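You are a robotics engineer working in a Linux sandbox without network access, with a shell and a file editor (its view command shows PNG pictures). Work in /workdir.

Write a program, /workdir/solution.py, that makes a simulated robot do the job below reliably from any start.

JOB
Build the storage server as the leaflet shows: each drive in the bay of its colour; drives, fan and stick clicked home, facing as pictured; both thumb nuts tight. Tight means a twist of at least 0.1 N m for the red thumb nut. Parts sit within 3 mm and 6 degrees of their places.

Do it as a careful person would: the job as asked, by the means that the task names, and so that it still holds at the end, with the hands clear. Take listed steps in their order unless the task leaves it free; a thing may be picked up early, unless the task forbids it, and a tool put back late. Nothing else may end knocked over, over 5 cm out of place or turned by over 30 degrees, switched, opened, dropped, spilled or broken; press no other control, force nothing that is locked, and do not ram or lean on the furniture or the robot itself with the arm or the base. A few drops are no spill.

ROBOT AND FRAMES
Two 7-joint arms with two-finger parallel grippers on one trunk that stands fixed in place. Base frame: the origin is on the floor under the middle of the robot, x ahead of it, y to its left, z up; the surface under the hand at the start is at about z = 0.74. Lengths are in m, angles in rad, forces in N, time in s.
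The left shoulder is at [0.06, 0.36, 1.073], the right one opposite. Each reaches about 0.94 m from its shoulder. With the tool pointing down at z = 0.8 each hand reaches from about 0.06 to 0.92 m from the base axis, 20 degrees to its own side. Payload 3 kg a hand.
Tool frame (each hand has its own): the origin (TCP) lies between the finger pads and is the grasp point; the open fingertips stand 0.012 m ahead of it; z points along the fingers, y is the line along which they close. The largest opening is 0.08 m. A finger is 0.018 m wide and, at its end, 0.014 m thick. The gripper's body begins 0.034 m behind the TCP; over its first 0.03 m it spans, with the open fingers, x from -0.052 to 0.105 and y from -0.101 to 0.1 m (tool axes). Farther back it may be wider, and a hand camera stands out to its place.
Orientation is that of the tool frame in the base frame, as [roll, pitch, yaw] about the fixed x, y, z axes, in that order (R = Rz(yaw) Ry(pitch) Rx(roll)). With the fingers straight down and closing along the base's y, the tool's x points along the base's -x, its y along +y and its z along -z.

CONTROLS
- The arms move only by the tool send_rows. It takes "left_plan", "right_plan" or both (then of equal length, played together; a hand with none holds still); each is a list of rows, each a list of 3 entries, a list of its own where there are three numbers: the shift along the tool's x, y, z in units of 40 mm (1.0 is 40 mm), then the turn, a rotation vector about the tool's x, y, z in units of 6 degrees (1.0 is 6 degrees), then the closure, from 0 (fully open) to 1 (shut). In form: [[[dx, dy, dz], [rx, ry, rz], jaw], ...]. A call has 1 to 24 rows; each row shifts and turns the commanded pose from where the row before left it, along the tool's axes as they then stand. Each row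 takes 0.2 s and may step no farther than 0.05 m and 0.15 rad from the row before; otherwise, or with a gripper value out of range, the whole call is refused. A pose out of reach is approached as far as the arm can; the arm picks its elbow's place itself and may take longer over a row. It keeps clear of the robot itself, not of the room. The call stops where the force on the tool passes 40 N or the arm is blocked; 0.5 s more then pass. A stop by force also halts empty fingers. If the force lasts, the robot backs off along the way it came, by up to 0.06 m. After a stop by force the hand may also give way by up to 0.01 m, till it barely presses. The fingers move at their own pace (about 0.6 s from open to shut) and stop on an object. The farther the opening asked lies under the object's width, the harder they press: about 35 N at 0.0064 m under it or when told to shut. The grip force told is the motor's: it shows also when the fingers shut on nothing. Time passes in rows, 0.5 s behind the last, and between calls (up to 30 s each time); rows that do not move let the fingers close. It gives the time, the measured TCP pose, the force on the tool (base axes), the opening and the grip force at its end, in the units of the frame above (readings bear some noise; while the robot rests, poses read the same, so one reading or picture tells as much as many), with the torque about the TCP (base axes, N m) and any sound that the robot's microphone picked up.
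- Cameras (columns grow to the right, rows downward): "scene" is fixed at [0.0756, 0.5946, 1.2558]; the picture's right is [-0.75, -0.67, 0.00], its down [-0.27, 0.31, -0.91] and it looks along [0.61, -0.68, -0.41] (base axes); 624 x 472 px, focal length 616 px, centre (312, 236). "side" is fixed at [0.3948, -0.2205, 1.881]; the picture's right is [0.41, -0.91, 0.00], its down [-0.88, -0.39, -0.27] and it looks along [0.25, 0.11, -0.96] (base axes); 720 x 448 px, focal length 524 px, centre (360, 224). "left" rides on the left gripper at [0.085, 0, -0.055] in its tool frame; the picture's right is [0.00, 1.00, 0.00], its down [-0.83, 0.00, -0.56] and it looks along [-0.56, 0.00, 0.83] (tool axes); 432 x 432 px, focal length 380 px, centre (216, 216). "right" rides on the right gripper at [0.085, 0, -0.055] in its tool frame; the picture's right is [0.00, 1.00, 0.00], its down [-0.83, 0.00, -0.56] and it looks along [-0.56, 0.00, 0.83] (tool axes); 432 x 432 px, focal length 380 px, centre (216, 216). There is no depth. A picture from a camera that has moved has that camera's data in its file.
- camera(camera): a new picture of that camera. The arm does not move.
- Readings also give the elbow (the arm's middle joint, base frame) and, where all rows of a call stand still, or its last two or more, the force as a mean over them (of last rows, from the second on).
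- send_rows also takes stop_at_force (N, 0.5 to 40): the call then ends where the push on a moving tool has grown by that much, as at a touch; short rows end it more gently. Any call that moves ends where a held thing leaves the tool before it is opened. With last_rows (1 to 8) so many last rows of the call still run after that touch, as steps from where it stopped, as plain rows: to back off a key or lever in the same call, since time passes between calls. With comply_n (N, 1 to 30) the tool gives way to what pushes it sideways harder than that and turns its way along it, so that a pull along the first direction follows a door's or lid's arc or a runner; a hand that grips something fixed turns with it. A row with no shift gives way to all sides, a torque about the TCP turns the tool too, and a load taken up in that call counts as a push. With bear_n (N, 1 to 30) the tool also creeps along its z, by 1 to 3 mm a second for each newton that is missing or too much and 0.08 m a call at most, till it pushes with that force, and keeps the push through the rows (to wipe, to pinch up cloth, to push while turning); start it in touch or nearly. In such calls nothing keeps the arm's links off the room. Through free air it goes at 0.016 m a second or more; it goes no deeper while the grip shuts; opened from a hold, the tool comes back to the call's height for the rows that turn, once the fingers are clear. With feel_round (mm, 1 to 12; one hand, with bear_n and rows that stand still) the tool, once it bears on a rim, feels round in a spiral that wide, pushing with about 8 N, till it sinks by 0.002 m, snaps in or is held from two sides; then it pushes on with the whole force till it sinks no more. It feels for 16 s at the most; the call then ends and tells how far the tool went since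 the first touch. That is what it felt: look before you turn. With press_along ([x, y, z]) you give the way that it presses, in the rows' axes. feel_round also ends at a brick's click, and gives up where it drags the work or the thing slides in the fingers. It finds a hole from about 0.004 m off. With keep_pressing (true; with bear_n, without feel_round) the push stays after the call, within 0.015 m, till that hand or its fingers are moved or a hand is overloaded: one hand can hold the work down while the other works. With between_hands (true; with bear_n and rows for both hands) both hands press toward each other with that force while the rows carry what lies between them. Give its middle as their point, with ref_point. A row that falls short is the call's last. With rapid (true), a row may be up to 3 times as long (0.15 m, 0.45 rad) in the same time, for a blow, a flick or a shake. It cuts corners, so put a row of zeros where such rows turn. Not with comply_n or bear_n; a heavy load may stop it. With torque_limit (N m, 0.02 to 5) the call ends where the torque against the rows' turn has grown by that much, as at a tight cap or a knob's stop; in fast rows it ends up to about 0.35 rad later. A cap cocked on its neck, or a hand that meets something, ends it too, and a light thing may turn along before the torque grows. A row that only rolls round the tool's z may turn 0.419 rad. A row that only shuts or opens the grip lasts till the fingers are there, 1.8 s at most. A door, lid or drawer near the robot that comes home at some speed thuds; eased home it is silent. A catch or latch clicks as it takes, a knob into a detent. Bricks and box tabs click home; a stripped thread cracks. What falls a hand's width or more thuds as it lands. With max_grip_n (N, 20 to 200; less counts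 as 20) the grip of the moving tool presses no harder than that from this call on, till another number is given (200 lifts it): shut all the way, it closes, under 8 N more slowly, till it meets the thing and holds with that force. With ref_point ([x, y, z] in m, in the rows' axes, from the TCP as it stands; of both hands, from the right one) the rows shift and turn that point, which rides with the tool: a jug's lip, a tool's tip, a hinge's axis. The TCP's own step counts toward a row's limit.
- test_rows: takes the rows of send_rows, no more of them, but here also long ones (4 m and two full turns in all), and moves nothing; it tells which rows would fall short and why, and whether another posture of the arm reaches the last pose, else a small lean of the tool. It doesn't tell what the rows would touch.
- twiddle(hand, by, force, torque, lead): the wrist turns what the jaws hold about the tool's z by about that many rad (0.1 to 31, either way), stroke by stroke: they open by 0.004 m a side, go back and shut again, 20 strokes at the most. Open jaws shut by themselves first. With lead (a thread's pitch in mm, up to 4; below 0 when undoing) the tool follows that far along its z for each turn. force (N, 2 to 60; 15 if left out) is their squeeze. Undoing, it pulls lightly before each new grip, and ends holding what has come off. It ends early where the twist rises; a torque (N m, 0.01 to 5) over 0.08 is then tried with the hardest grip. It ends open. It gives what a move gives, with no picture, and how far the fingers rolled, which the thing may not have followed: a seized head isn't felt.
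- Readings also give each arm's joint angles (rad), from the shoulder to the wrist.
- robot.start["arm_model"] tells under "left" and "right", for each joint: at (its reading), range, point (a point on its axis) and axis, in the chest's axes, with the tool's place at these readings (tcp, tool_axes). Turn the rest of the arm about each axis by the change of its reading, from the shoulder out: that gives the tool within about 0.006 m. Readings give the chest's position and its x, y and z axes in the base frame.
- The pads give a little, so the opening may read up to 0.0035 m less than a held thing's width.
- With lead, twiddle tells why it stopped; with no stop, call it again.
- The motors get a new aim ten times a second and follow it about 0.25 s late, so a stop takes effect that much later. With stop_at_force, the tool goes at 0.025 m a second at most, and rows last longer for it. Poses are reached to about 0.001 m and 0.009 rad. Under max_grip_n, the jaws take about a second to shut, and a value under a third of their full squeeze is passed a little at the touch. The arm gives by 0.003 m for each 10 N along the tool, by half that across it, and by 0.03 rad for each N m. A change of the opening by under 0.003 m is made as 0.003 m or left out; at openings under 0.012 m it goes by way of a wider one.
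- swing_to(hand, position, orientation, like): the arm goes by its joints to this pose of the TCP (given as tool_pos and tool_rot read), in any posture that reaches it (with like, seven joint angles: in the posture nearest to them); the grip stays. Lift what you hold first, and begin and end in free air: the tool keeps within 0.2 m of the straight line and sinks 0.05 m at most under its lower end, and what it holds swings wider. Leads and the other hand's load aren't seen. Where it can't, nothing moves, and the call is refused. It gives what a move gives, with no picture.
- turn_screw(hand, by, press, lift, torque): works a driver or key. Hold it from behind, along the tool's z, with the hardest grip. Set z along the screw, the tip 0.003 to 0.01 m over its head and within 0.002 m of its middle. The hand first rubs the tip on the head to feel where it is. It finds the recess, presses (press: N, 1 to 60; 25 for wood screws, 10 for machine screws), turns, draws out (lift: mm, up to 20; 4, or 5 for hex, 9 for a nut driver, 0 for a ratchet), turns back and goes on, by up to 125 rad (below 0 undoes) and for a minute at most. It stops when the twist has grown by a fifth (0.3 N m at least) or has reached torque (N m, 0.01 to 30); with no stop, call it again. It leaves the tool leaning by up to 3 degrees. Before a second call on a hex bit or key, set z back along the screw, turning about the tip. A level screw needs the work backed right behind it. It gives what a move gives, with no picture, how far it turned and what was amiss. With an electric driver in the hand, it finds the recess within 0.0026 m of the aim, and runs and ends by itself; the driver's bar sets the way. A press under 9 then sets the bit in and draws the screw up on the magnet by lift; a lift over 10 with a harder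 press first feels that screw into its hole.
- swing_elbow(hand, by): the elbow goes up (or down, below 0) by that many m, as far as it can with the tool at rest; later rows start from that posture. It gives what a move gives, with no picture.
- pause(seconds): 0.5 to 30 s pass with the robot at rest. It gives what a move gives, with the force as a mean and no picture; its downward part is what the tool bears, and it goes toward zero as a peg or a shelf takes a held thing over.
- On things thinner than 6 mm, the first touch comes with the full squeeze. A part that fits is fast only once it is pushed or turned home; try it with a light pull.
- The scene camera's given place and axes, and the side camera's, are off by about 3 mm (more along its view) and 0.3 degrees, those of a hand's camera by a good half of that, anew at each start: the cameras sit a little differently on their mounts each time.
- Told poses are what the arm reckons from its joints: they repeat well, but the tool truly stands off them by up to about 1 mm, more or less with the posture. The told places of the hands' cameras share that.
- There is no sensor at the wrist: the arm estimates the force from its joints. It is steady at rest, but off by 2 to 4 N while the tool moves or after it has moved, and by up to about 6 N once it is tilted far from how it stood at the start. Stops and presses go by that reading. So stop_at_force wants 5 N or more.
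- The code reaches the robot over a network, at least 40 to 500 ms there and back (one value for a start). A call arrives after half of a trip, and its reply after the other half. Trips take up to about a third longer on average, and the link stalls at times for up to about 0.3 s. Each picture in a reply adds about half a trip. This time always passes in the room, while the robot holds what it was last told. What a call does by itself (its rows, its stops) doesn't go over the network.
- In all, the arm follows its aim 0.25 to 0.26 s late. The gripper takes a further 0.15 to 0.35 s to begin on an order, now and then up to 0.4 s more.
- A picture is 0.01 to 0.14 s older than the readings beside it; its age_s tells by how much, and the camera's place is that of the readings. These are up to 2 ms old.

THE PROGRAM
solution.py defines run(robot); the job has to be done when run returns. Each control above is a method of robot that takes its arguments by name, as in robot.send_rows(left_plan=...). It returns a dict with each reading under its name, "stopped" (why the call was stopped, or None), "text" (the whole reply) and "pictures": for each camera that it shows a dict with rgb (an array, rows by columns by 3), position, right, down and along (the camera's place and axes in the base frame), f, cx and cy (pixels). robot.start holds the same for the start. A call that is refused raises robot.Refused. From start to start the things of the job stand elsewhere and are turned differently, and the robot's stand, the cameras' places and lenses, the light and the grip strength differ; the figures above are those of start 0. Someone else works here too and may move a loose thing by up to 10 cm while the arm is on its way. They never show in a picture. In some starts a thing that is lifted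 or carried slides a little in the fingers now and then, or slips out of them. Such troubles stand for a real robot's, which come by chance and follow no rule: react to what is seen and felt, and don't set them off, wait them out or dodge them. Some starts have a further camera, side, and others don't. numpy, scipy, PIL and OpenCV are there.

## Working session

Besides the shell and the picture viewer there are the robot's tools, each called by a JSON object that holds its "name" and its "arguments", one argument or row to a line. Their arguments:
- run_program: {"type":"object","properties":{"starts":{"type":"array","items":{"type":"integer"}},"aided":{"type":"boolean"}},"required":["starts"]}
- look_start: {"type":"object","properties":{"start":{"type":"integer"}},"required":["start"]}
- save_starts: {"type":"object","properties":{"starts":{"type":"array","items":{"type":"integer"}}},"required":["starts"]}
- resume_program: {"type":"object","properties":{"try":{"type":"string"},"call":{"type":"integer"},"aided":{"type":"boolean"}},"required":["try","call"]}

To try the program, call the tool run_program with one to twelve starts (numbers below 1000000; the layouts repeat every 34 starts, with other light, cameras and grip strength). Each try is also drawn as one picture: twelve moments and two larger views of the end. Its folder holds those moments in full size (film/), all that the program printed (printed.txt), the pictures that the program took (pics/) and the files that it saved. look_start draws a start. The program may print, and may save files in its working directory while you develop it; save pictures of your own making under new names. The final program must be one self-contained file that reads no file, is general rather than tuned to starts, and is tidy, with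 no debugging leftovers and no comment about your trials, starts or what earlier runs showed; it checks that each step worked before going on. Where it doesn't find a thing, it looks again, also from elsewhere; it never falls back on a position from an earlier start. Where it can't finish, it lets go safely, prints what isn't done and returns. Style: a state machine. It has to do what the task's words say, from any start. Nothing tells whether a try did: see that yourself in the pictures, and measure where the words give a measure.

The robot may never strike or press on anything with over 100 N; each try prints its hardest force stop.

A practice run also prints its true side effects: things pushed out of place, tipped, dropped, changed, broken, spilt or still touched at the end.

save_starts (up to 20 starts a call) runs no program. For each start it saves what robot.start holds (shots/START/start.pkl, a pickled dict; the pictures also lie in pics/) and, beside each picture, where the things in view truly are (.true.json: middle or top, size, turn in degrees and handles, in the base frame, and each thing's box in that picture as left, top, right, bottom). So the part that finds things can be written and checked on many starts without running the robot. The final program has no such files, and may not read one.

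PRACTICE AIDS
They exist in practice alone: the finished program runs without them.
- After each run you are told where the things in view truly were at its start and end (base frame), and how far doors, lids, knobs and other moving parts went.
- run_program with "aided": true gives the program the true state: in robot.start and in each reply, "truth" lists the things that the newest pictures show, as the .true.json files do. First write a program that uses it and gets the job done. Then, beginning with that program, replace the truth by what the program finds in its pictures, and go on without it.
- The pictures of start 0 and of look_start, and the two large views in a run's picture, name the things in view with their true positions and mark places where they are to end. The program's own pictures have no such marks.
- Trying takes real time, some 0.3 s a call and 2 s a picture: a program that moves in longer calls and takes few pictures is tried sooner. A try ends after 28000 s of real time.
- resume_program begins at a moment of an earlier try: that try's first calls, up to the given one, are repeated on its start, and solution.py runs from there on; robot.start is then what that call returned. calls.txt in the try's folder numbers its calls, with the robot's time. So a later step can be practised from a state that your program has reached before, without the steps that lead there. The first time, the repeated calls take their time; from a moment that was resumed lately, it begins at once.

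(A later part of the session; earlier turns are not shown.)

```bash
cd /workdir; cat src/c_see.py src/d_shapes.py
```

```text
# ---------------------------------------------------------------- seeing

HUES = {"red": (0, 11), "orange": (24, 11), "yellow": (48, 13), "green": (138, 35), "blue": (214, 22), "purple": (264, 22)}
COLOURS = (*HUES, "dark", "grey", "light", "beige", "any")
RANDOM = np.random.default_rng(0)


def soft(value):
    return 0.5 + 0.5 * np.tanh(value)


def sample(image, pixels):
    """The image's values at these pixel places, of any leading shape."""
    flat = np.float32(pixels).reshape(-1, 2)
    grid = np.resize(flat, (len(flat) // 1024 + 1, 1024, 2))
    values = cv2.remap(image, grid, None, cv2.INTER_LINEAR, borderMode=cv2.BORDER_REPLICATE)
    return values.reshape(-1, *image.shape[2:])[:len(flat)].reshape(*pixels.shape[:-1], *image.shape[2:])


def camera_pose(picture):
    axes = np.transpose([picture["right"], picture["down"], picture["along"]])
    return frame(picture["position"], Rotation.from_matrix(axes).as_matrix())


class View:
    """A picture with its camera, its colour maps, its gradients and what blocks its sight."""

    def __init__(self, picture, camera, blockers):
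        self.camera, self.focal = camera, picture["f"]
        self.centre = np.array([picture["cx"], picture["cy"]]) - 0.5
        self.blockers = blockers
        rgb = cv2.GaussianBlur(np.float32(picture["rgb"]), (0, 0), 0.7) + 4
        self.size = np.array(rgb.shape[1::-1])
        plain = rgb[(np.ptp(rgb, axis=2) < 0.3 * rgb.max(2)) & (rgb.max(2) >= np.percentile(rgb.max(2), 35))]
        if len(plain):
            rgb /= np.median(plain / plain.mean(1, keepdims=True), axis=0) * np.median(plain)
        self.colours = self.colour_maps(rgb)
        self.root = np.sqrt(rgb)
        self.slopes = [cv2.Scharr(self.root, -1, *order, scale=1 / 32) for order in ((1, 0), (0, 1))]

    @property
    def eye(self):
        return self.camera[:3, 3]

    @staticmethod
    def colour_maps(rgb):
        hue, saturation, value = cv2.split(cv2.cvtColor(rgb, cv2.COLOR_RGB2HSV))
        vivid = soft((saturation - 0.33) / 0.07) * soft((value - 0.22) / 0.06)
        maps = [vivid * soft((width - np.abs((hue - middle + 180) % 360 - 180)) / 4) for middle, width in HUES.values()]
        dark, grey = soft((0.6 - value) / 0.12), soft((0.76 - value) / 0.06)
        red, green, blue = cv2.split(cv2.GaussianBlur(rgb, (0, 0), 1.0))
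        warm, light = soft(((red + green) / (2 * blue) - 1.045) / 0.035), (1 - vivid) * (1 - dark)
        return np.dstack([*maps, (1 - vivid) * dark, (1 - vivid) * grey, light, light * warm, np.ones_like(dark)])

    def project(self, points):
        local = (points - self.eye) @ self.camera[:3, :3]
        depth = np.maximum(local[..., 2], 1e-3)
        return self.centre + self.focal * local[..., :2] / depth[..., None], depth

    def rays(self, pixels):
        return np.c_[(pixels - self.centre) / self.focal, np.ones(len(pixels))] @ self.camera[:3, :3].T

    def frames(self, pixels, margin=3):
        return ((pixels > margin) & (pixels < self.size - 1 - margin)).all(-1)

    def colour_at(self, pixels, colours):
        column, row = np.moveaxis(np.clip(np.rint(pixels), 0, self.size - 1).astype(int), -1, 0)
        return self.colours[row, column, colours]

    def open_depth(self, others):
        """How far the sight is free, for every fourth pixel."""
        columns, rows = np.meshgrid(*(np.arange(0, size + 4, 4) for size in self.size))
        rays = self.rays(np.c_[columns.ravel(), rows.ravel()])
        return Boxes.joined([self.blockers, others.grown(3 * MM)]).hit(self.eye, rays).reshape(rows.shape)

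    def reaches(self, pixels, depth, free):
        """Which places lie in the picture, within its free depth."""
        column, row = np.moveaxis(np.rint(np.clip(pixels, 0, self.size) / 4).astype(int), -1, 0)
        return self.frames(pixels) & (free[row, column] > depth - 2 * MM)

    def shows(self, points, normals, blockers):
        """Which surface points lie in the picture, face the camera and are not hidden."""
        shown = self.frames(self.project(points)[0]) & ((unit(self.eye - points) * normals).sum(1) > 0.06)
        shown[shown] = Boxes.joined([self.blockers, blockers]).hit(self.eye, points[shown] - self.eye) > 1
        return shown


class Shape:
    """A thing's model in its own frame, built from parts given in mm."""

    def __init__(self, colour="any", lean=0.15 * DEG):
        self.colour, self.lean = colour, lean
        self.solid, self.opaque = Boxes(), Boxes()
        self.edges, self.spots = np.zeros((0, 11)), np.zeros((0, 7))

    def middle(self, pose):
        """A level frame in the middle of the thing."""
        corners = self.solid.corners().reshape(-1, 3)
        return frame(place(pose, (corners.min(0) + corners.max(0)) / 2))

    def doubt(self, distance):
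        """The spread for a thing at rest whose place is known to about this distance."""
        size = np.linalg.norm(self.solid.corners()[..., :2], axis=2).max()
        return [distance, distance, min(0.02 * size, 1.2 * MM) + self.lean * size, self.lean, self.lean, min(distance / size, 0.2)]

    def upper_spots(self, pose):
        """A choice of the coloured spots that do not face down in this pose, in the base frame."""
        spots = np.c_[place(pose, self.spots[:, :3]), self.spots[:, 3:6] @ pose[:3, :3].T, self.spots[:, 6]]
        spots = spots[(spots[:, 5] > -0.1) & (self.opaque.distance(self.spots[:, :3]) > 0)]
        kinds = [spots[spots[:, 6] == kind] for kind in np.unique(spots[:, 6])]
        return np.concatenate([kind[np.argsort(np.arange(len(kind)) * 0.618 % 1 - 0.6 * kind[:, 5])[:30]]
                               for kind in kinds if len(kinds) == 1 or COLOURS[int(kind[0, 6])] != "any"])

    def add_edges(self, points, tangents, normal, colour, girth=0.0):
        """Edge points whose colour lies to the left of the tangent, seen from outside."""
        ways = [np.broadcast_to(way, points.shape) for way in (tangents, normal)]
        rest = np.tile([COLOURS.index(colour), girth * MM], (len(points), 1))
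        self.edges = np.r_[self.edges, np.hstack([points * MM, *ways, rest])]

    def add_spots(self, points, normal, colour):
        self.spots = np.r_[self.spots, np.c_[points * MM, np.tile([*normal, COLOURS.index(colour)], (len(points), 1))]]

    def line(self, start, end, normal, colour, girth=0.0, trim=0.5):
        way = np.subtract(end, start, dtype=float)
        length = np.linalg.norm(way)
        if length > 2 * trim + 2:
            count = int(1.3 * np.sqrt(length)) + 1
            along = trim + (np.arange(count) + 0.5) / count * (length - 2 * trim)
            self.add_edges(start + along[:, None] * way / length, way / length, normal, colour, girth)

    def quad(self, corners, normal, colour, trim=0.5):
        corners = np.array(corners, float)
        if np.cross(corners[1] - corners[0], corners[3] - corners[0]) @ normal < 0:
            corners = corners[::-1]
        for start, end in zip(corners, np.roll(corners, -1, 0)):
            self.line(start, end, normal, colour, trim=trim)
        a, b = corners[1] - corners[0], corners[3] - corners[0]
        counts = [int(np.sqrt(np.linalg.norm(side)) / 1.8) + 1 for side in (a, b)]
        self.add_spots(np.array([corners[0] + (i + 0.5) / counts[0] * a + (j + 0.5) / counts[1] * b
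                                 for i, j in np.ndindex(*counts)]), normal, colour)

    def face(self, spans, axis, sign, colour, trim=0.5):
        """The face of the box with these spans that looks along an axis."""
        u, v = (axis + 1) % 3, (axis + 2) % 3
        corners = np.full((4, 3), float(spans[axis][int(sign > 0)]))
        corners[:, u], corners[:, v] = np.take(spans[u], [0, 1, 1, 0]), np.take(spans[v], [0, 0, 1, 1])
        self.quad(corners, sign * np.eye(3)[axis], colour, trim)

    def block(self, spans, inset=0.0):
        """Room that the thing takes; less the inset, it also hides what lies behind."""
        self.solid = Boxes.joined([self.solid, Boxes.spanning(spans)])
        if inset is not None:
            self.opaque = Boxes.joined([self.opaque, Boxes.spanning(spans).grown(-(0.1 + np.array(inset)) * MM)])

    def box(self, x, y, z, colour, trim=0.5, bevel=0.0, clear=False):
        self.block((x, y, z), None if clear else bevel * 0.7)
        outer = np.array([x, y, z], float)
        inner = outer + [bevel, -bevel]
        for axis, sign in itertools.product(range(3), (-1, 1)):
            self.face(np.where(np.arange(3)[:, None] == axis, outer, inner), axis, sign, colour, trim)
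        for axis, signs in itertools.product(range(3) if bevel else (), itertools.product((-1, 1), repeat=2)):
            a, b = (sign * np.eye(3)[(axis + k) % 3] for k, sign in zip((1, 2), signs))
            middle, half = inner.mean(1), np.ptp(inner, axis=1) / 2
            ends = [middle + (a + b + sign * np.eye(3)[axis]) * half for sign in (-1, 1)]
            self.quad([ends[0] + bevel * a, ends[1] + bevel * a, ends[1] + bevel * b, ends[0] + bevel * b], unit(a + b), colour)

    def pocket(self, x, y, half, z, wall, colour, mouth):
        """A walled slot round the place x, y."""
        self.box((x - half[0], x + half[0]), (y - half[1], y + half[1]), z, colour)
        self.face([(x - half[0] + wall, x + half[0] - wall), (y - half[1] + wall, y + half[1] - wall), z], 2, 1, mouth)

    def disc(self, centre, radius, colour, axis=2, sign=1, rim=False):
        normal, u = sign * np.eye(3)[axis], np.eye(3)[(axis + 1) % 3]
        angles = np.linspace(0, 2 * np.pi, 4 * int(1.6 * np.sqrt(radius)) + 4, endpoint=False)[:, None]
        outward = np.cos(angles) * u + np.sin(angles) * np.cross(normal, u)
        self.add_edges(centre + radius * outward, np.cross(normal, outward), normal, colour)
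        self.add_spots(centre + 0.55 * radius * outward[::2], normal, colour)
        if rim:
            self.add_edges(centre + radius * outward, np.cross(outward, normal), outward, colour)

    def cylinder(self, x, y, z, radius, colour):
        self.block(((x - radius, x + radius), (y - radius, y + radius), z), (0.32 * radius, 0.32 * radius, 0))
        for sign in (-1, 1):
            self.disc((x, y, z[sign > 0]), radius, colour, sign=sign, rim=sign < 0)
            self.line((x, y, z[sign > 0]), (x, y, z[sign < 0]), (0, 0, 0), colour, girth=radius)


def edge_evidence(shape, pose, view, others, about, spread):
    """For each edge point in sight: how it moves across itself with the pose, and the picture's edges near it."""
    edges = shape.edges
    points, tangents, normals = place(pose, edges[:, :3]), edges[:, 3:6] @ pose[:3, :3].T, edges[:, 6:9] @ pose[:3, :3].T
    to_eye = unit(view.eye - points)
    normals = np.where(edges[:, 10:] > 0, to_eye, normals)
    points = points + edges[:, 10:] * unit(np.cross(tangents, to_eye))
    shown = view.shows(points, normals, Boxes.joined([others, shape.opaque.at(pose)]))
    shown &= np.linalg.norm(np.cross(tangents, to_eye), axis=1) > 0.15
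    points, tangents, colours = points[shown], tangents[shown], edges[shown, 9].astype(int)
    pixels, depth = view.project(points)
    along = unit(view.project(points + MM * tangents)[0] - pixels)
    outward = np.c_[-along[:, 1], along[:, 0]]
    gradient = np.c_[view.focal * outward, -(outward * (pixels - view.centre)).sum(1)] / depth[:, None]
    gradient = gradient @ view.camera[:3, :3].T @ about[:3, :3]
    moves = np.c_[gradient, np.cross(place(inverse(about), points), gradient)] * spread
    reach = int(np.clip(2.5 * np.linalg.norm(moves, axis=1).max(initial=0), 5, 60))
    offsets = np.arange(-reach, reach + 0.1, 0.5)
    line = pixels[:, None] + offsets[:, None] * outward[:, None]
    du, dv = (sum(sample(slope, line + side * along[:, None]) for side in (-1.5, 0, 1.5)) / 3 for slope in view.slopes)
    across = np.linalg.norm(du * outward[:, None, :1] + dv * outward[:, None, 1:], axis=2)
    aslant = np.linalg.norm(du * along[:, None, :1] + dv * along[:, None, 1:], axis=2)
    before, here, after = across[:, :-2], across[:, 1:-1], across[:, 2:]
    clear = np.maximum(here - 1.5 * aslant[:, 1:-1], 0) ** 2
    inside = view.colour_at(line[:, 1:-1] - 1.8 * outward[:, None], colours[:, None])
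    weights = clear / (clear + 0.02 ** 2) * (0.2 + 0.8 * inside) * (here > before) * (here >= after) * view.frames(line[:, 1:-1], 1)
    places = offsets[1:-1] + 0.25 * np.clip((after - before) / (2 * here - before - after + 1e-9), -1, 1)
    best = np.argsort(-weights * np.exp(-(offsets[1:-1] / reach) ** 2), axis=1)[:, :6]
    return moves, np.take_along_axis(places, best, 1), np.take_along_axis(weights, best, 1)


def anneal(score, width, rounds, count):
    """The best of ever narrower random trials of six unit-spread numbers."""
    elite = np.zeros((1, 6))
    for _ in range(rounds):
        trials = np.r_[elite, elite[RANDOM.integers(len(elite), size=count)] + width * RANDOM.normal(size=(count, 6))]
        elite = trials[np.argsort(-score(trials, width))[:count // 16]]
        width *= 0.62
    return elite[0]


def fit(shape, pose, views, others, about, spread):
    """Lays the model's edges on those in the pictures. The pose may err by spread in the frame about.

    Returns the pose and the share of the edges that were found."""
    spread, total = np.array(spread), np.zeros(6)
    result, share = pose, 0.0
    for width, rounds in ((1.0, 7), (0.25, 4), (0.05, 0)):
        evidence = [edge_evidence(shape, result, view, others, about, spread) for view in views]
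        moves, places, weights = (np.float32(np.concatenate(part)) for part in zip(*evidence))
        if len(moves) < 8:
            return pose, 0.0
        lever = np.linalg.norm(moves, axis=1)
        firmness = 0.004 * len(moves)

        def score(trials, width):
            misses = (np.float32(trials) @ moves.T)[:, None] - places.T
            blur = np.maximum(0.4 * width * lever, 0.9)
            return (weights.T / (1 + (misses / blur) ** 2)).max(1).sum(1) - firmness * ((total + trials) ** 2).sum(1)

        step = anneal(score, width, rounds, 400)
        for _ in range(8):
            misses = places - (moves @ step)[:, None]
            pull = weights * np.exp(-misses ** 2 / 1.6)
            pull *= pull / (pull.sum(1, keepdims=True) + 1e-9)
            step += np.linalg.solve((moves.T * pull.sum(1)) @ moves + firmness * np.eye(6),
                                    moves.T @ (pull * misses).sum(1) - firmness * (total + step))
        share = float((weights * np.exp(-misses ** 2 / 3)).max(1).mean())
        total += step
        result = about @ twist(total * spread) @ inverse(about) @ pose
    return result, share


def colour_match(spots, turns, places, views, depths, expected=False):
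    """How well the pictures bear out a thing's colours, for many poses given by their turns and places.

    Unless the thing is expected there, a colour that is out of sight counts against it."""
    points = spots[:, :3] @ turns.transpose(0, 2, 1) + places[:, None]
    normals = spots[:, 3:6] @ turns.transpose(0, 2, 1)
    colours = spots[:, 6].astype(int)
    agree, seen = np.zeros((2, *points.shape[:2]))
    for view, free in zip(views, depths):
        pixels, depth = view.project(points)
        weight = np.clip(3 * (unit(view.eye - points) * normals).sum(2), 0, 1) * view.reaches(pixels, depth, free)
        agree += weight * view.colour_at(pixels, colours)
        seen += weight
    kinds = colours[:, None] == np.unique(colours)
    in_sight = np.minimum(seen, 1) @ kinds / kinds.sum(0)
    borne, trust = (agree @ kinds) / (seen @ kinds + 1e-6), in_sight / (in_sight + 0.15) + 1e-6
    if expected:
        return np.exp(np.average(np.log(0.05 + borne), 1, trust)) * trust.max(1)
    return np.exp(np.log(0.05 + borne * trust).mean(1))


def colour_guesses(shape, rest, views, others, depths):
    """Poses, lying in the way rest, that put the thing's colours where the pictures show them."""
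    spots = shape.upper_spots(rest)
    colour = COLOURS.index(shape.colour)
    anchors = spots[spots[:, 6] == colour]
    anchors = anchors[anchors[:, 5] >= anchors[:, 5].max() - 0.5]

    def match(trials):
        turns = Rotation.from_rotvec(trials[:, 2:] * UP).as_matrix()
        taken = others.distance(np.c_[trials[:, :2], np.full(len(trials), BENCH_Z + 2 * MM)]) == 0
        return colour_match(spots, turns, np.c_[trials[:, :2], np.zeros(len(trials))], views, depths) * (1 - 0.2 * taken)

    seeds = [np.array([[0.7, 0, 0]])]
    for view, free in zip(views, depths):
        pixels = np.argwhere(view.colours[..., colour] > 0.7)[:, ::-1]
        if len(pixels):
            pixels = pixels[RANDOM.integers(len(pixels), size=4000)]
            rays, anchor = view.rays(pixels), anchors[RANDOM.integers(len(anchors), size=len(pixels))]
            depth = (anchor[:, 2] - view.eye[2]) / rays[:, 2]
            yaw = RANDOM.uniform(-np.pi, np.pi, len(pixels))
            offset = (anchor[:, 0] + 1j * anchor[:, 1]) * np.exp(1j * yaw)
            trials = np.c_[view.eye[:2] + depth[:, None] * rays[:, :2] - np.c_[offset.real, offset.imag], yaw]
            seeds.append(trials[(depth > 0) & view.reaches(pixels, depth, free)][:1200])
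    seeds = np.concatenate(seeds)
    seeds = seeds[np.argsort(-match(seeds))]
    size = np.linalg.norm(spots[:, :2], axis=1).max()
    scale = np.array([0.12 * size + 2 * MM] * 2 + [0.5])
    guesses = []
    while len(seeds) and len(guesses) < 4:
        seed = seeds[0]
        best = seed + scale * anneal(lambda trials, _: match(seed + scale * trials[:, :3]), 1.0, 7, 200)[:3]
        guesses.append(shift(*best[:2]) @ turn(z=best[2]) @ rest)
        seeds = seeds[np.linalg.norm(seeds[:, :2] - seed[:2], axis=1) > 0.6 * size + 5 * MM]
    return guesses


def outline_guesses(shape, yaws, views, depths):
    """Poses that put the thing's lowest edges on straight lines of the bench top as seen from above."""
    cell = 2.5 * MM
    grid = np.stack(np.meshgrid(np.arange(0.35, 1.2, cell), np.arange(-0.85, 0.7, cell), [BENCH_Z + 2 * MM], indexing="ij"), -1)[:, :, 0]
    lines, seen = 0j, 1e-3
    for view, free in zip(views, depths):
        pixels, depth = view.project(grid)
        above = sample(view.root, pixels)
        slope = cv2.Scharr(above, -1, 0, 1, scale=1 / 32) + 1j * cv2.Scharr(above, -1, 1, 0, scale=1 / 32)
        shown = view.reaches(pixels, depth, free)
        lines, seen = lines + shown * (slope ** 2).sum(2) / ((np.abs(slope) ** 2).sum(2) + 0.01 ** 2), seen + shown
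    lines = lines / seen
    edges = shape.edges[(np.abs(shape.edges[:, 2]) < 5 * MM) & (np.abs(shape.edges[:, 5]) < 0.1)]
    points, tangents = edges[:, 0] + 1j * edges[:, 1], edges[:, 3] + 1j * edges[:, 4]
    reach = int(np.abs(points).max() / cell) + 1
    scores = []
    for yaw in yaws:
        cells = np.rint(points * np.exp(1j * yaw) / cell) + reach * (1 + 1j)
        pattern = np.zeros((2 * reach + 1,) * 2, complex)
        np.add.at(pattern, (cells.real.astype(int), cells.imag.astype(int)), -(tangents * np.exp(1j * yaw)) ** 2)
        scores.append(sum(cv2.filter2D(np.float32(part(lines)), -1, np.float32(part(pattern)), borderType=cv2.BORDER_CONSTANT)
                          for part in (np.real, np.imag)))
    best, which = np.max(scores, 0), np.argmax(scores, 0)
    peaks = np.argwhere(best == cv2.dilate(best, np.ones((15, 15))))
    peaks = sorted(map(tuple, peaks), key=lambda peak: -best[peak])[:5]
    return [shift(*grid[peak][:2], BENCH_Z) @ turn(z=yaws[which[peak]]) for peak in peaks]


def best_fit(shape, guesses, views, others, depths, expected):
    """Fits the likeliest guesses. Returns the best pose and its mark from 0 to 1."""
    def likeness(pose):
        return colour_match(shape.upper_spots(pose), np.eye(3)[None], np.zeros((1, 3)), views, depths, expected)[0]

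    ranked = sorted(((likeness(pose), pose) for pose in guesses), key=lambda guess: -guess[0])
    results = [(None, 0.0)]
    for value, pose in ranked[:5]:
        if value > 0.8 * ranked[0][0]:
            pose, share = fit(shape, pose, views, others, shape.middle(pose), shape.doubt(5 * MM))
            results.append((pose, float(np.sqrt(likeness(pose) * share))))
    return max(results, key=lambda result: result[1])


# ---------------------------------------------------------------- the things

def finger_shape(opening):
    """The edges of both fingers that the hand's own camera sees."""
    lines = [((9, 1.5, 9.2), (9, 14, 9.2)), ((9, 9.3, -6.1), (9, 9.3, 9.2)), ((9, 14.35, -6.1), (9, 14.35, 9.2)),
             ((9, 0, -6.1), (9, 9, -6.1)), ((9, 8.2, -6.1), (-8.4, 8.2, -6.1)), ((-8.4, 0, -6.1), (-8.4, 8, -6.1)),
             ((9, -0.1, -6.1), (9, -0.1, 0.5)), ((9, -0.1, -6.1), (2.5, -0.1, -6.1)),
             ((-8.4, -0.1, -6.1), (-2.5, -0.1, -6.1)), ((9, 16.2, -7), (10, 22.6, -18))]
    shape = Shape()
    for ends, sign in itertools.product(lines, (-1, 1)):
        shape.line(*(np.add(ends, [0, opening / 2 / MM, 0]) * [1, sign, 1]), (0.7, 0, -0.7), "any")
    return shape


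DECK = 28
BAYS = {"blue": 48, "green": 16, "yellow": -16, "red": -48}
GROOVE_Y, FAN_X, FILTER_X, POST_X, PORT = 53, 87, -85, 117, (85, -79)
POST_TOP, STUD_TOP, LID_THICKNESS = 132.5, 144, 3
CHASSIS_BASE = Boxes.spanning([(-129, 129), (-93, 65), (0, DECK)])


def chassis_shape():
    shape = Shape("green")
    shape.box((-130, 130), (-94.2, 65.9), (0, DECK), "light", trim=9)
    for colour, x in BAYS.items():
        shape.pocket(x, 0, (11.1, 38.6), (DECK, 62), 3.3, colour, colour)
    for sign in (-1, 1):
        shape.pocket(0, sign * GROOVE_Y, (103.4, 4.8), (DECK, 44), 2.2, "dark", "dark")
        shape.cylinder(sign * POST_X, 0, (DECK, POST_TOP), 5.4, "light")
        shape.cylinder(sign * POST_X, 0, (POST_TOP, STUD_TOP), 2.4, "light")
    shape.pocket(FAN_X, 0, (15.9, 43.5), (DECK, 44), 3, "dark", "any")
    shape.pocket(FILTER_X, 0, (6.3, 43.5), (DECK, 46), 2.6, "dark", "dark")
    shape.pocket(*PORT, (9.4, 5.65), (DECK, 37), 3.1, "any", "any")
    return shape


def drive_shape(colour):
    shape = Shape(colour, 0.7 * DEG)
    shape.box((-7.5, 7.5), (-35, 35), (0, 100), "light")
    shape.box((-7.7, 7.7), (-35.2, -5.3), (86, 100.2), colour)
    return shape


def fan_shape():
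    shape = Shape("dark", 3 * DEG)
    shape.box((-12.5, 12.5), (-40, 40), (0, 80), "dark")
    shape.spots = shape.spots[shape.spots[:, 3] < 0.5]
    shape.add_spots(np.array([(12.5, y * a, 40 + z * b) for y, z in ((38, 29), (29, 38), (31, 31))
                              for a, b in itertools.product((-1, 1), repeat=2)]), (1, 0, 0), "dark")
    shape.disc((12.8, 0, 40), 13.9, "light", axis=0)
    shape.disc((-12.8, 0, 40), 13.9, "dark", axis=0, sign=-1)
    for x, y, z in itertools.product((-1, 1), repeat=3):
        shape.disc((12.8 * x, 35.6 * y, 40 + 35.6 * z), 3, "any", axis=0, sign=x)
    return shape


def blade_match(pose, views, others):
    """How well the fan's seven blades stand as they should in this pose. They alone tell which edge is its top."""
    radius, angle = (grid.ravel() for grid in np.meshgrid(np.arange(18, 36) * MM, np.arange(84) * 2 * np.pi / 84))
    points = place(pose, np.c_[np.full(len(angle), 6 * MM), radius * np.cos(angle), 0.04 + radius * np.sin(angle)])
    facing = [view for view in views if unit(view.eye - points[0]) @ pose[:3, 0] > 0.7 and view.shows(points[::5], pose[:3, 0], others).all()]
    return sum(np.mean(np.log(sample(view.root, view.project(points)[0]).mean(1)) * np.cos(7 * angle - 40 * DEG)) for view in facing)


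def filter_shape():
    shape = Shape("orange", 1 * DEG)
    shape.box((-3, 3), (-40, 40), (0, 96), "orange")
    shape.spots = shape.spots[np.abs(shape.spots[:, 3]) < 0.5]
    for sign in (-1, 1):
        shape.face([(-3, 3), (-33.7, 33.7), (7, 79)], 0, sign, "dark")
        shape.add_spots(np.array([(3 * sign, y, 88) for y in (-30, -10, 10, 30)]), (sign, 0, 0), "orange")
    return shape


def panel_shape():
    shape = Shape(lean=1.2 * DEG)
    shape.box((-100, 100), (-1.5, 1.5), (0, 102), "any", clear=True)
    return shape


def lid_shape():
    shape = Shape("grey")
    shape.box((-129, 129), (-58, 58), (0, LID_THICKNESS), "grey")
    shape.box((-45, 45), (-8, 8), (16, 28), "light", bevel=1.7)
    for sign in (-1, 1):
        shape.box(sorted((33 * sign, 45 * sign)), (-8, 8), (LID_THICKNESS, 16), "light")
        shape.disc((POST_X * sign, 0, LID_THICKNESS), 2.8, "any")
        for y in (24, 32, 40, 48):
            shape.face([(-80, 80), (sign * y - 1.5, sign * y + 1.5), (0, LID_THICKNESS + 0.1)], 2, 1, "any")
    return shape


def nut_shape():
    shape = Shape("red")
    shape.cylinder(0, 0, (0, 13.5), 8.75, "red")
    shape.disc((0, 0, 15.3), 7.3, "red")
    return shape


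def stick_shape():
    shape = Shape("purple", 1.5 * DEG)
    shape.box((-9, 9), (-4.5, 4.5), (12, 42), "purple", bevel=1.7)
    shape.box((-6, 6), (-2.25, 2.25), (0, 12), "any")
    return shape


RACK_FAN_SLOT = (54.5, 115)
PANEL_SLOTS = (-24, 24)


def rack_shape():
    shape = Shape()
    shape.box((-100, 95), (-50, 171), (0, 4), "light")
    for x in (-70.5, -23.5, 23.5, 70.5):
        shape.pocket(x, 0, (11.1, 38.6), (4, 24), 2.8, "any", "any")
    shape.pocket(-10.5, 115, (6.5, 43.5), (4, 22), 2.8, "any", "any")
    shape.pocket(*RACK_FAN_SLOT, (15.9, 43.5), (4, 16), 2.8, "any", "any")
    shape.pocket(-70.5, 100, (9.4, 5.65), (4, 12), 2.8, "any", "any")
    return shape


def panel_rack_shape():
    shape = Shape()
    shape.box((-119, 119), (-49, 49), (0, 4), "light")
    for y in PANEL_SLOTS:
        shape.pocket(0, y, (103.5, 4.8), (4, 20), 2.8, "any", "any")
    return shape


def leaflet_shape():
    """The leaning face, with its bottom edge along x, and the room behind it."""
    shape = Shape()
    depth, height = 170, 265
    normal = unit(np.array([0, -height, depth]))
    shape.quad([(-210, 0, 3), (210, 0, 3), (210, depth, height), (-210, depth, height)], normal, "beige")
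    shape.add_spots(np.linspace((-200, 8, 17), (200, 8, 17), 20), UP, "beige")
    lean = turn(x=-np.arctan2(depth, height))
    shape.solid = shape.opaque = Boxes.spanning([(-210, 210), (0.5, 120), (-60, np.hypot(depth, height))]).at(lean)
    return shape


BENCH_HALF_WIDTH, BENCH_DEPTH = 520, 600


def bench_shape():
    """The top, with its near edge along x."""
    shape = Shape()
    shape.face([(-BENCH_HALF_WIDTH, BENCH_HALF_WIDTH), (0, BENCH_DEPTH), (0, 0)], 2, 1, "light")
    shape.edges = shape.edges[shape.edges[:, 1] < 0.4]
    shape.solid = Boxes.spanning([(-BENCH_HALF_WIDTH, BENCH_HALF_WIDTH), (0, BENCH_DEPTH), (-60, 0)])
    return shape


BEYOND_BENCH = Boxes.spanning([[(-1500, 1500), (-900, 3), (-1, 1)], [(BENCH_HALF_WIDTH - 3, 1500), (-900, 900), (-1, 1)],
                               [(-1500, 3 - BENCH_HALF_WIDTH), (-900, 900), (-1, 1)]])
```

```bash
cd /workdir; cat src/e_world.py src/f_plan.py
```

```text
# ---------------------------------------------------------------- how the things lie and are held

def loose(width):
    """The least opening that frees a thing of this width."""
    return min(max(width + 4 * MM, 13 * MM), FULL_OPENING)


class Grip:
    """The tool's pose in a thing's frame, with the width between the jaws.

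    To reach farther the hand may come rolled; the thing then swings into line as it is lifted."""

    def __init__(self, pose, width, cost=0.0, roll=0.0):
        self.pose, self.width, self.cost, self.roll = pose, width, cost, roll
        self.approach = pose @ turn(x=roll)
        self.snug = width > FULL_OPENING - MM
        self.release = loose(width + 0.03 * abs(roll)) if width else 0.0


def pinches(points, closing, approach, width, tilts, cost=0.0, rolls=(0,)):
    """Grips at points in mm. They close along one direction and come along another, tilted about the first."""
    grips = []
    for point, tilt, roll, sign in itertools.product(points, tilts, rolls, (1, -1)):
        y = sign * np.array(closing, float)
        z = place(turn(*np.multiply(closing, tilt * DEG)), approach)
        grips.append(Grip(frame(np.multiply(point, MM), np.transpose([np.cross(y, z), y, z])), width * MM, cost + abs(tilt) / 40, roll * DEG))
    return grips


def lying(shape, up):
    """The pose at the base's axis in which the thing rests on the bench with this direction of its own upward."""
    side = np.cross(up, UP)
    tipped = turn(*(side * np.pi / 2 if side.any() else [np.pi * (up[2] < 0), 0, 0]))
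    corners = shape.solid.at(tipped).corners().reshape(-1, 3)
    middle = (corners.min(0) + corners.max(0)) / 2
    return shift(-middle[0], -middle[1], BENCH_Z - corners[:, 2].min()) @ tipped


X, Y = np.eye(3)[:2]
PLATE = 4 * MM
FACING = -90 * DEG
HALF_TURN = [np.eye(4), turn(z=np.pi)]
ANY_TURN = [turn(z=k * 15 * DEG) for k in range(24)]
FAN_TURNS = [shift(z=0.04) @ turn(x=k * np.pi / 2) @ shift(z=-0.04) for k in range(4)]
TILTS = (0, 15, -15, 30, -30, 45, -45)


class Thing:
    """A thing on the bench. Its pose is kept relative to its carrier: a hand, the chassis or nothing."""

    def __init__(self, name, shape, rests=(), yaws=(), alike=(np.eye(4),), grips=(), turns=(np.eye(4),), presses=(), sure=0.6):
        self.name, self.shape, self.yaws, self.alike, self.sure = name, shape, yaws, alike, sure
        self.rests = [lying(shape, up) for up in rests]
        self.upright = lying(shape, UP)
        self.grips = [Grip(spin @ grip.pose, grip.width, grip.cost, grip.roll) for grip in grips if self.takes(grip) for spin in turns]
        self.presses = presses
        self.carrier, self.local, self.gripped, self.lost = None, turn(z=FACING), None, True

    def takes(self, grip):
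        """Whether the hand is clear of the thing itself in this grip."""
        solid = self.shape.solid.at(inverse(grip.approach))
        return PALM.gap(solid) > 3 * MM and finger_boxes(max(grip.release, grip.width + 4 * MM)).gap(solid) > MM

    @property
    def pose(self):
        return self.local if self.carrier is None else self.carrier.pose @ self.local

    @property
    def solid(self):
        return self.shape.solid.at(self.pose)

    def put(self, pose, carrier=None):
        self.carrier, self.lost = carrier, False
        self.local = pose if carrier is None else inverse(carrier.pose) @ pose


def make_fixtures():
    quarters = FACING + np.arange(4) * np.pi / 2
    return [Thing("bench", bench_shape(), yaws=FACING + np.arange(-6, 6.1, 0.5) * DEG),
            Thing("leaflet", leaflet_shape(), yaws=FACING + np.arange(-25, 26) * DEG, sure=0.5),
            Thing("rack", rack_shape(), yaws=quarters, sure=0.55),
            Thing("panel rack", panel_rack_shape(), yaws=quarters[:2], alike=HALF_TURN)]


def make_chassis():
    bays = [grip for x in BAYS.values() for z, tilts in ((58, [0]), (60, TILTS[1:3]), (61, TILTS[3:5]))
            for grip in pinches([(x, 0, z)], Y, -UP, 77.2, tilts, abs(x) / 60)]
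    slots = [grip for x, width in ((FAN_X, 31.8), (FILTER_X, 12.6))
             for grip in pinches([(x, -28, 46.5), (x, 28, 46.5)], X, -UP, width, TILTS[1:5], 2)]
    return Thing("chassis", chassis_shape(), [UP], grips=bays + slots, sure=0.55)


def make_drive(colour):
    return Thing(f"{colour} drive", drive_shape(colour), [UP, X, -X, Y, -Y],
                 grips=pinches([(0, 0, 86)], Y, -UP, 70, TILTS),
                 presses=pinches([(0, 0, 112)], Y, -UP, 0, TILTS[:5]))


def make_fan():
    edges = [grip for side in (1, -1) for x, tilts in ((10.5, [0]), (12, TILTS[1:3]), (14, TILTS[3:5]))
             for grip in pinches([(side * x, 0, 40)], Y, -side * X, 80, tilts)]
    deep = pinches([(0, 0, 68)], X, -UP, 25, TILTS[:3])
    shallow = [grip for y in (26, -26) for z, tilts in ((84, [0]), (86, TILTS[1:3])) for grip in pinches([(0, y, z)], X, -UP, 25, tilts, 0.3)]
    return Thing("fan", fan_shape(), [X, UP, -X], alike=FAN_TURNS, sure=0.65,
                 grips=edges + deep + shallow, turns=FAN_TURNS,
                 presses=pinches([(0, 0, 92)], Y, -UP, 0, [0]) + pinches([(0, 0, 95)], X, -UP, 0, TILTS[1:5]))


def make_filter():
    return Thing("dust filter", filter_shape(), [UP, X], alike=HALF_TURN,
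                 grips=pinches([(0, 24, 90), (0, -24, 90)], X, -UP, 6, TILTS))


def make_panel():
    return Thing("side panel", panel_shape(), [Y], alike=HALF_TURN, sure=0.3,
                 grips=pinches([(72, 0, 96), (-72, 0, 96)], Y, -UP, 3, TILTS[:5]))


def make_lid():
    tilts = (*TILTS[:5], 38, -38)
    return Thing("lid", lid_shape(), [UP], alike=HALF_TURN,
                 grips=pinches([(0, 0, 22)], Y, -UP, 16, tilts) + pinches([(22, 0, 22), (-22, 0, 22)], Y, -UP, 16, tilts, 1)
                 + pinches([(x, 0, 26) for x in (-22, 0, 22)], Y, -UP, 16, tilts, 3, rolls=(14, -14)))


def make_nut():
    grips = [grip for z, tilts in ((13.5, [0]), (15.7, TILTS[1:3]), (16.7, TILTS[3:5])) for grip in pinches([(0, 0, z)], Y, -UP, 17.6, tilts)]
    return Thing("thumb nut", nut_shape(), [UP, X], alike=ANY_TURN, grips=grips, turns=ANY_TURN[:12], sure=0.7)


def make_stick():
    return Thing("boot stick", stick_shape(), [UP, Y, X], alike=HALF_TURN, sure=0.3,
                 grips=pinches([(0, 0, 35)], X, -UP, 18, (0, 15, -15, 33, -33, 45, -45)),
                 presses=pinches([(0, 1, 57)], X, -UP, 0, [33]) + pinches([(0, -1, 57)], X, -UP, 0, [-33]))


# ---------------------------------------------------------------- what is known of the bench

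class World:
    """Both arms and all things, kept up to date from the hands' cameras."""

    def __init__(self, link):
        self.link = link
        self.arms = [Arm(link, side) for side in SIDES]
        self.bench, self.leaflet, self.rack, self.panel_rack = self.fixtures = make_fixtures()
        self.chassis, self.fan, self.filter, self.lid, self.stick = make_chassis(), make_fan(), make_filter(), make_lid(), make_stick()
        self.drives = [make_drive(colour) for colour in BAYS]
        self.panels, self.nuts = [make_panel(), make_panel()], [make_nut(), make_nut()]
        self.things = [self.bench, self.leaflet, self.chassis, self.lid, self.panel_rack, *self.drives, self.filter, self.stick,
                       self.rack, *self.panels, self.fan, *self.nuts]

    def other(self, arm):
        return self.arms[arm is self.arms[0]]

    def load(self, arm):
        return next((thing for thing in self.things if thing.carrier is arm), None)

    def known(self, without):
        return [thing for thing in self.things if not thing.lost and thing not in without]

    def solids(self, *without):
        return Boxes.joined(thing.solid for thing in self.known(without))

    def opaques(self, *without):
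        beyond = [] if self.bench.lost or self.bench in without else [BEYOND_BENCH.at(self.bench.pose)]
        return Boxes.joined(beyond + [thing.shape.opaque.at(thing.pose) for thing in self.known(without)])

    def picture(self, arm):
        picture = self.link.call("camera", camera=arm.side)["pictures"][arm.side]
        arm.exact = camera_pose(picture) @ inverse(CAMERA)
        if arm.camera_offset is None:
            fingers = View(picture, CAMERA, Boxes())
            found, _ = fit(finger_shape(arm.gap), np.eye(4), [fingers], Boxes(), CAMERA, [1.5 * MM, 1.5 * MM, 3 * MM] + [0.01 * DEG] * 3)
            arm.camera_offset = shift(*-found[:3, 3])
        blockers = Boxes.joined([finger_boxes(arm.gap).grown(MM).at(arm.pose), self.other(arm).body()])
        return View(picture, arm.pose @ arm.camera_offset @ CAMERA, blockers)

    def guesses(self, thing, views, others, depths):
        """Groups of poses at which to look for the thing, the likeliest first."""
        yield [] if thing.lost else [thing.pose]
        if len(thing.yaws):
            yield outline_guesses(thing.shape, thing.yaws, views, depths)
        if thing in self.panels and not self.panel_rack.lost:
            yield self.panel_slots()
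        for rest in thing.rests if thing.shape.colour != "any" else ():
            yield [self.supported(pose) for pose in colour_guesses(thing.shape, rest, views, others, depths)]

    def panel_slots(self):
        return [self.panel_rack.pose @ shift(0, y * MM, PLATE) for y in PANEL_SLOTS]

    def supported(self, pose):
        """The pose, lifted onto a rack's plate if it is over one."""
        plates = Boxes.joined(rack.solid for rack in (self.rack, self.panel_rack) if not rack.lost)
        return shift(z=PLATE * (plates.distance([[*pose[:2, 3], BENCH_Z + PLATE / 2]])[0] == 0)) @ pose

    def locate(self, thing, views):
        """Finds the thing in the pictures, where it was or anywhere else. Returns whether it did."""
        others = self.opaques(thing)
        depths = [view.open_depth(others) for view in views]
        taken = Boxes.joined(rival.solid for rival in self.known([thing, *self.fixtures])).grown(4 * MM)
        for rank, guesses in enumerate(self.guesses(thing, views, others, depths)):
            guesses = [pose for pose in guesses if taken.distance([thing.shape.middle(pose)[:3, 3]])[0] > 0]
            pose, mark = best_fit(thing.shape, guesses, views, others, depths, expected=rank == 0)
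            if mark > thing.sure:
                if thing in self.panels and not self.panel_rack.lost:
                    self.refine(self.panel_rack, views)
                    pose = next((slot for slot in self.panel_slots() if apart(slot, pose)[0] < 0.025), pose)
                likes = sorted((pose @ spin for spin in thing.alike), key=lambda like: apart(like, thing.pose)[1])
                thing.put(max(likes, key=lambda like: blade_match(like, views, others)) if thing is self.fan else likes[0])
                return True
        thing.lost = True
        return False

    def refine(self, thing, views, distance=1.5 * MM):
        """Corrects a resting thing's pose by a little. Returns the share of its edges that were found."""
        shape = thing.shape
        pose, share = fit(shape, thing.pose, views, self.opaques(thing), shape.middle(thing.pose), shape.doubt(distance))
        thing.put(pose, thing.carrier)
        return share

    def gauge(self, thing, views):
        """Measures how a thing sits in the hand, as it was gripped or slid. Returns the share of its edges that were found."""
        arm, others, gripped = thing.carrier, self.opaques(thing), thing.carrier.pose @ thing.gripped
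        firm, slid = (fit(thing.shape, gripped, views, others, arm.pose, [x, 0.3 * MM, z, 0.3 * DEG, swivel, 0.4 * DEG])
                      for x, z, swivel in ((1.2 * MM, 0.4 * MM, 0.4 * DEG + min(thing.shape.lean, DEG)), (6 * MM, 6 * MM, 8 * DEG)))
        pose, share = slid if slid[1] > firm[1] + 0.08 and thing not in self.panels else firm
        thing.put(pose, arm)
        if share > firm[1]:
            thing.gripped = thing.local
        return share


# ---------------------------------------------------------------- planning

SAFE_Z = BENCH_Z + 0.175
Hold = namedtuple("Hold", "cost arm grip")
Carry = namedtuple("Carry", "cost first second meeting goal")


def raised(pose, by):
    return shift(z=by) @ pose


def lowest(boxes):
    return boxes.corners()[..., 2].min()


def above(pose, boxes, height=SAFE_Z):
    """The pose, lifted until the boxes that ride with it are above this height."""
    return raised(pose, max(height - lowest(boxes.at(pose)), 0))


def cheapest(choices):
    return sorted(choices, key=lambda choice: choice.cost)


class Planner:
    """Chooses hands, grips, places and paths that are in reach and touch nothing."""

    def __init__(self, world):
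        self.world = world
        self.meetings = {}

    def riding(self, arm):
        """Boxes round the hand and its load, in the tool frame."""
        load = self.world.load(arm)
        return Boxes.joined([arm.hand(), *([load.shape.solid.at(load.local)] if load else [])])

    def room(self, arm, poses):
        """The least gap that the arm leaves on its way through these poses; below 0 if it can't go there."""
        joints, strain = arm.chain.solve(poses)
        if not np.isfinite(strain).all():
            return -1.0
        world, riding = self.world, self.riding(arm)
        obstacles = Boxes.joined([world.solids(world.load(arm)), world.other(arm).body()])
        return min(Boxes.joined([riding.at(pose), links]).gap(obstacles) for pose, links in zip(poses, arm.chain.links(joints)))

    def route(self, arm, goal):
        """Poses that lead to the goal over the tops of the things."""
        riding, routes = self.riding(arm), []
        for height, pull in ((0, 0), (0.04, 0), (0.04, 0.08), (0.12, 0.08), (0.12, 0.2)):
            ends = [above(end, riding, SAFE_Z + height) for end in (arm.pose, goal)]
            ends = [shift(*pull * unit((arm.chain.points[0] - end[:3, 3]) * [1, 1, 0])) @ end for end in ends]
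            corners = [arm.pose, *ends, goal]
            poses = [pose for a, b in zip(corners, corners[1:]) if max(apart(a, b)) > 1e-4 for pose in arm.chain.between(a, b, 0.03)]
            routes.append((self.room(arm, poses or [goal]), poses))
            if routes[-1][0] > 15 * MM:
                break
        gap, poses = max(routes, key=lambda route: route[0])
        if gap < 3 * MM:
            raise Trouble(f"the {arm.side} hand has no free way")
        return poses

    def holds(self, thing, pose, holds):
        """Those holds that work on the thing at this pose, coming from above, with their costs added."""
        obstacles, usable = self.world.solids(thing), []
        for arm in self.world.arms:
            own = [hold for hold in holds if hold.arm is arm]
            if not own:
                continue
            tools = [pose @ hold.grip.approach for hold in own]
            over = SAFE_Z - lowest(thing.shape.solid.at(pose))
            strains = arm.chain.solve(tools + [raised(tool, over) for tool in tools])[1].reshape(2, -1).max(0)
            for hold, tool, strain in zip(own, tools, strains):
                if np.isfinite(strain) and tool[2, 2] < -0.6:
                    hand = arm.hand(hold.grip.release).at(tool)
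                    gap = Boxes.joined(hand.at(shift(z=z)) for z in (0, 0.02, 0.045, 0.07, 0.1, 0.13)).gap(obstacles)
                    if gap > 0.5 * MM:
                        usable.append(hold._replace(cost=hold.cost + strain + np.exp(-gap / (4 * MM)) + 3 * max(-tool[2, 0], 0)))
        return cheapest(usable)

    def every_hold(self, grips):
        return [Hold(grip.cost, arm, grip) for arm in self.world.arms for grip in grips]

    def meeting(self, thing, giver, taker):
        """A pose of the thing in the air at which one hand can take it from the other, if there is one."""
        a, b = giver.grip.pose, taker.grip.pose
        if a[:3, 2] @ b[:3, 2] > 0.7:
            return None
        taking = Boxes.joined(taker.arm.hand(taker.grip.width + 12 * MM).at(b @ shift(z=-back)) for back in (0, 0.03, 0.06))
        if taking.gap(giver.arm.hand(giver.grip.release).at(a)) < 4 * MM:
            return None
        down, across = unit(a[:3, 2] + b[:3, 2]), unit(a[:3, 2] - b[:3, 2]) * giver.arm.chain.sign
        level = frame(rotation=[np.cross(down, across), across, -down]) @ shift(*-(a[:3, 3] + b[:3, 3]) / 2)
        poses = [shift(x, 0, SAFE_Z + 0.13) @ turn(z=yaw * DEG) @ turn(y=pitch * DEG) @ level
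                 for x in (0.5, 0.6) for yaw in (0, 25, -25) for pitch in (0, -20, 20)]
        (joints_a, strain_a), (joints_b, strain_b) = (hold.arm.chain.solve([pose @ hold.grip.pose for pose in poses]) for hold in (giver, taker))
        strain = strain_a + strain_b + 4 * np.maximum(0.6 - np.minimum(joints_a, joints_b)[:, 5], 0)
        best = np.argmin(strain)
        if strain[best] < 1.5:
            if giver.arm.chain.links(joints_a[[best]])[0].gap(taker.arm.chain.links(joints_b[[best]])[0]) > 0.03:
                return poses[best]
        return None

    def ends(self, thing, goals, holds, fits=None):
        """Those holds that work at one of the goals, each with its goal."""
        holds = [hold for hold in holds if not hold.grip.snug and not hold.grip.roll and (fits is None or fits(hold.grip))]
        return [(hold, goal) for goal in goals for hold in self.holds(thing, goal, holds)]

    def handover(self, thing, givers, ends):
        """The cheapest carry from one of the givers to one of the ends by way of the other hand."""
        pairs = [Carry(giver.cost + taker.cost + 1, giver, taker, None, goal)
                 for giver in givers for taker, goal in ends if giver.arm is not taker.arm]
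        for carry in cheapest(pairs):
            key = carry.first.arm, carry.first.grip, carry.second.grip
            if key not in self.meetings:
                self.meetings[key] = self.meeting(thing, carry.first, carry.second)
            if self.meetings[key] is not None:
                return carry._replace(meeting=self.meetings[key])
        return None

    def direct(self, thing, starts, goals, fits=None):
        """The cheapest carry from one of these holds to one of the goals in the same grip."""
        aligned = {Grip(start.grip.pose, start.grip.width): start for start in starts}
        ends = self.ends(thing, goals, [start._replace(grip=grip) for grip, start in aligned.items()], fits)
        return next(iter(cheapest(Carry(hold.cost, aligned[hold.grip], None, None, goal) for hold, goal in ends)), None)

    def carry(self, thing, starts, goals, fits, keep_out):
        """The best way to a goal, or else to a free place on the bench from which the thing can go on.

        Returns the carry and whether it ends at a goal."""
        every = self.every_hold(thing.grips)
        if all(start.grip.snug for start in starts):
            return self.unwedging(thing, starts, every), False
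        starts = [start for start in starts if not start.grip.snug]
        ends = self.ends(thing, goals, every, fits)

        def finish(holds):
            return self.direct(thing, holds, goals, fits) or self.handover(thing, holds, ends)

        carry = goals and finish(starts)
        if carry:
            return carry, True
        for passed in (False, True):
            carries = []
            for spot in itertools.islice(self.free_spots(thing, keep_out), 24):
                for yaw in FACING + np.arange(4) * np.pi / 2:
                    pose = shift(*spot[:2]) @ turn(z=yaw) @ thing.upright
                    there = self.handover(thing, starts, self.ends(thing, [pose], every)) if passed else self.direct(thing, starts, [pose])
                    onward = there and self.holds(thing, pose, every)
                    onward = onward and (finish(onward) if goals else onward[0])
                    if onward:
                        carries.append(there._replace(cost=there.cost + onward.cost))
                if len(carries) > 5:
                    break
            if carries:
                return cheapest(carries)[0], False
        raise Trouble(f"no way to move the {thing.name}")

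    def unwedging(self, thing, starts, holds):
        """A snug grip can't let go by itself: the other hand takes the thing out of it with a deep grip, best from its top."""
        deep = [hold._replace(cost=hold.cost + hold.grip.pose[2, 2]) for hold in holds
                if not hold.grip.snug and thing.shape.solid.distance([hold.grip.pose[:3, 3]])[0] == 0]
        carry = self.handover(thing, starts, [(hold, None) for hold in deep])
        if carry is None:
            raise Trouble(f"no way to take the {thing.name}")
        return carry

    def free_spots(self, thing, keep_out):
        """Places on the bench with room round them, the near and roomy ones first."""
        world = self.world
        radius = np.linalg.norm(thing.shape.solid.at(thing.upright).corners()[..., :2], axis=2).max()
        width = BENCH_HALF_WIDTH * MM - radius - 0.03
        grid = itertools.product(np.arange(-width, width, 0.02), np.arange(radius + 0.03, 0.36, 0.02), [2 * MM])
        spots = place(world.bench.pose, list(grid))
        room = Boxes.joined([world.solids(thing, world.bench), keep_out]).distance(spots) - radius
        spots, room = spots[room > 0.015], room[room > 0.015]
        way = np.linalg.norm(spots - thing.pose[:3, 3], axis=1)
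        spots = spots[np.argsort(way - 4 * np.minimum(room, 0.06) + 2 * np.maximum(spots[:, 0] - 0.72, 0))]
        while len(spots):
            yield spots[0]
            spots = spots[np.linalg.norm(spots - spots[0], axis=1) > 0.06]

    def stand(self):
        """Where the chassis is worked on: facing the robot, at the bench's near edge, midway between the racks."""
        world = self.world
        ends = np.sort([[pick(place(inverse(world.bench.pose), rack.solid.corners())[..., 0]) for pick in (np.min, np.max)]
                        for rack in (world.rack, world.panel_rack)], axis=None)
        return world.bench.pose @ shift(ends[1:3].mean(), 0.105)

    def slide_paths(self):
        """Ways to slide the chassis to its stand, as poses."""
        start, stand = self.world.chassis.pose, self.stand()
        a, b = np.r_[start[:2, 3], heading(start)], np.r_[stand[:2, 3], 0]
        short = wrapped(heading(stand) - a[2])
        for angle in [short] + [short - np.sign(short) * 2 * np.pi] * int(abs(short) > 2.5):
            b[2] = a[2] + angle
            spots = [a[:2]] + [b[:2] + (x, y) for x in (0, 0.03, 0.06, 0.09) for y in (0, -0.015, 0.015)]
            for corners in [[a, b]] + [[a, np.r_[spot, a[2]], np.r_[spot, b[2]], b] for spot in spots]:
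                steps = [step for p, q in zip(corners, corners[1:])
                         for step in np.linspace(p, q, int(np.linalg.norm((q - p) * [1, 1, 0.15]) / 0.008) + 2)[1:]]
                yield [start] + [shift(x, y, start[2, 3]) @ turn(z=yaw) for x, y, yaw in steps]

    def slide_path(self):
        """The way with the least in it: its poses, the loose things to move aside, and the room it sweeps."""
        world, ways = self.world, []
        for poses in self.slide_paths():
            swept = Boxes.joined(CHASSIS_BASE.at(pose) for pose in poses)
            blockers, cost = [], 0.002 * len(poses)
            for thing in world.known([world.bench, world.chassis]):
                gap = swept.gap(thing.solid)
                crowded = thing in (world.fan, *world.nuts) and CHASSIS_BASE.at(poses[-1]).gap(thing.solid) < 0.025
                if thing.carrier is None and (crowded or gap < min(8 * MM, CHASSIS_BASE.at(poses[0]).gap(thing.solid) - 2 * MM)):
                    blockers.append(thing)
                    cost += 1 if thing in world.nuts else 3 if thing in (world.fan, world.lid) else 100
                cost += 0.2 * np.exp(-max(gap, 0) / 0.01)
            ways.append((cost, poses, blockers, swept))
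        cost, *way = min(ways, key=lambda way: way[0])
        if cost > 100:
            raise Trouble("the chassis has no free way to its stand")
        return way

    def slide_hold(self, poses):
        """The hold that takes the chassis farthest along its way, and the poses that far."""
        chassis, tries = self.world.chassis, []
        obstacles = self.world.solids(chassis)
        for hold in self.holds(chassis, poses[0], self.every_hold(chassis.grips)):
            chain, hand = hold.arm.chain, hold.arm.hand(FULL_OPENING)
            tools = [pose @ hold.grip.pose for pose in poses]
            strain = chain.solve(tools)[1]
            strain[1:][np.abs(np.diff([chain.split(tool)[5] for tool in tools])) > 1] = np.inf
            count = len(list(itertools.takewhile(lambda k: strain[k] < 1.6 and hand.at(tools[k]).gap(obstacles) > 4 * MM, range(len(tools)))))
            if count > 1:
                tries.append((-count, hold.cost + strain[:count].max(), hold))
        if not tries:
            raise Trouble("the chassis is out of reach")
        count, _, hold = min(tries, key=lambda entry: entry[:2])
        return hold, poses[:-count]

    def entry(self, thing, goal):
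        """How far over the goal the thing is still clear of everything."""
        obstacles = self.world.solids(thing)
        lifts = np.arange(0, 0.18, 2 * MM)
        return next((lift for lift in lifts if thing.shape.solid.at(raised(goal, lift)).gap(obstacles) > 4 * MM), lifts[-1])
```

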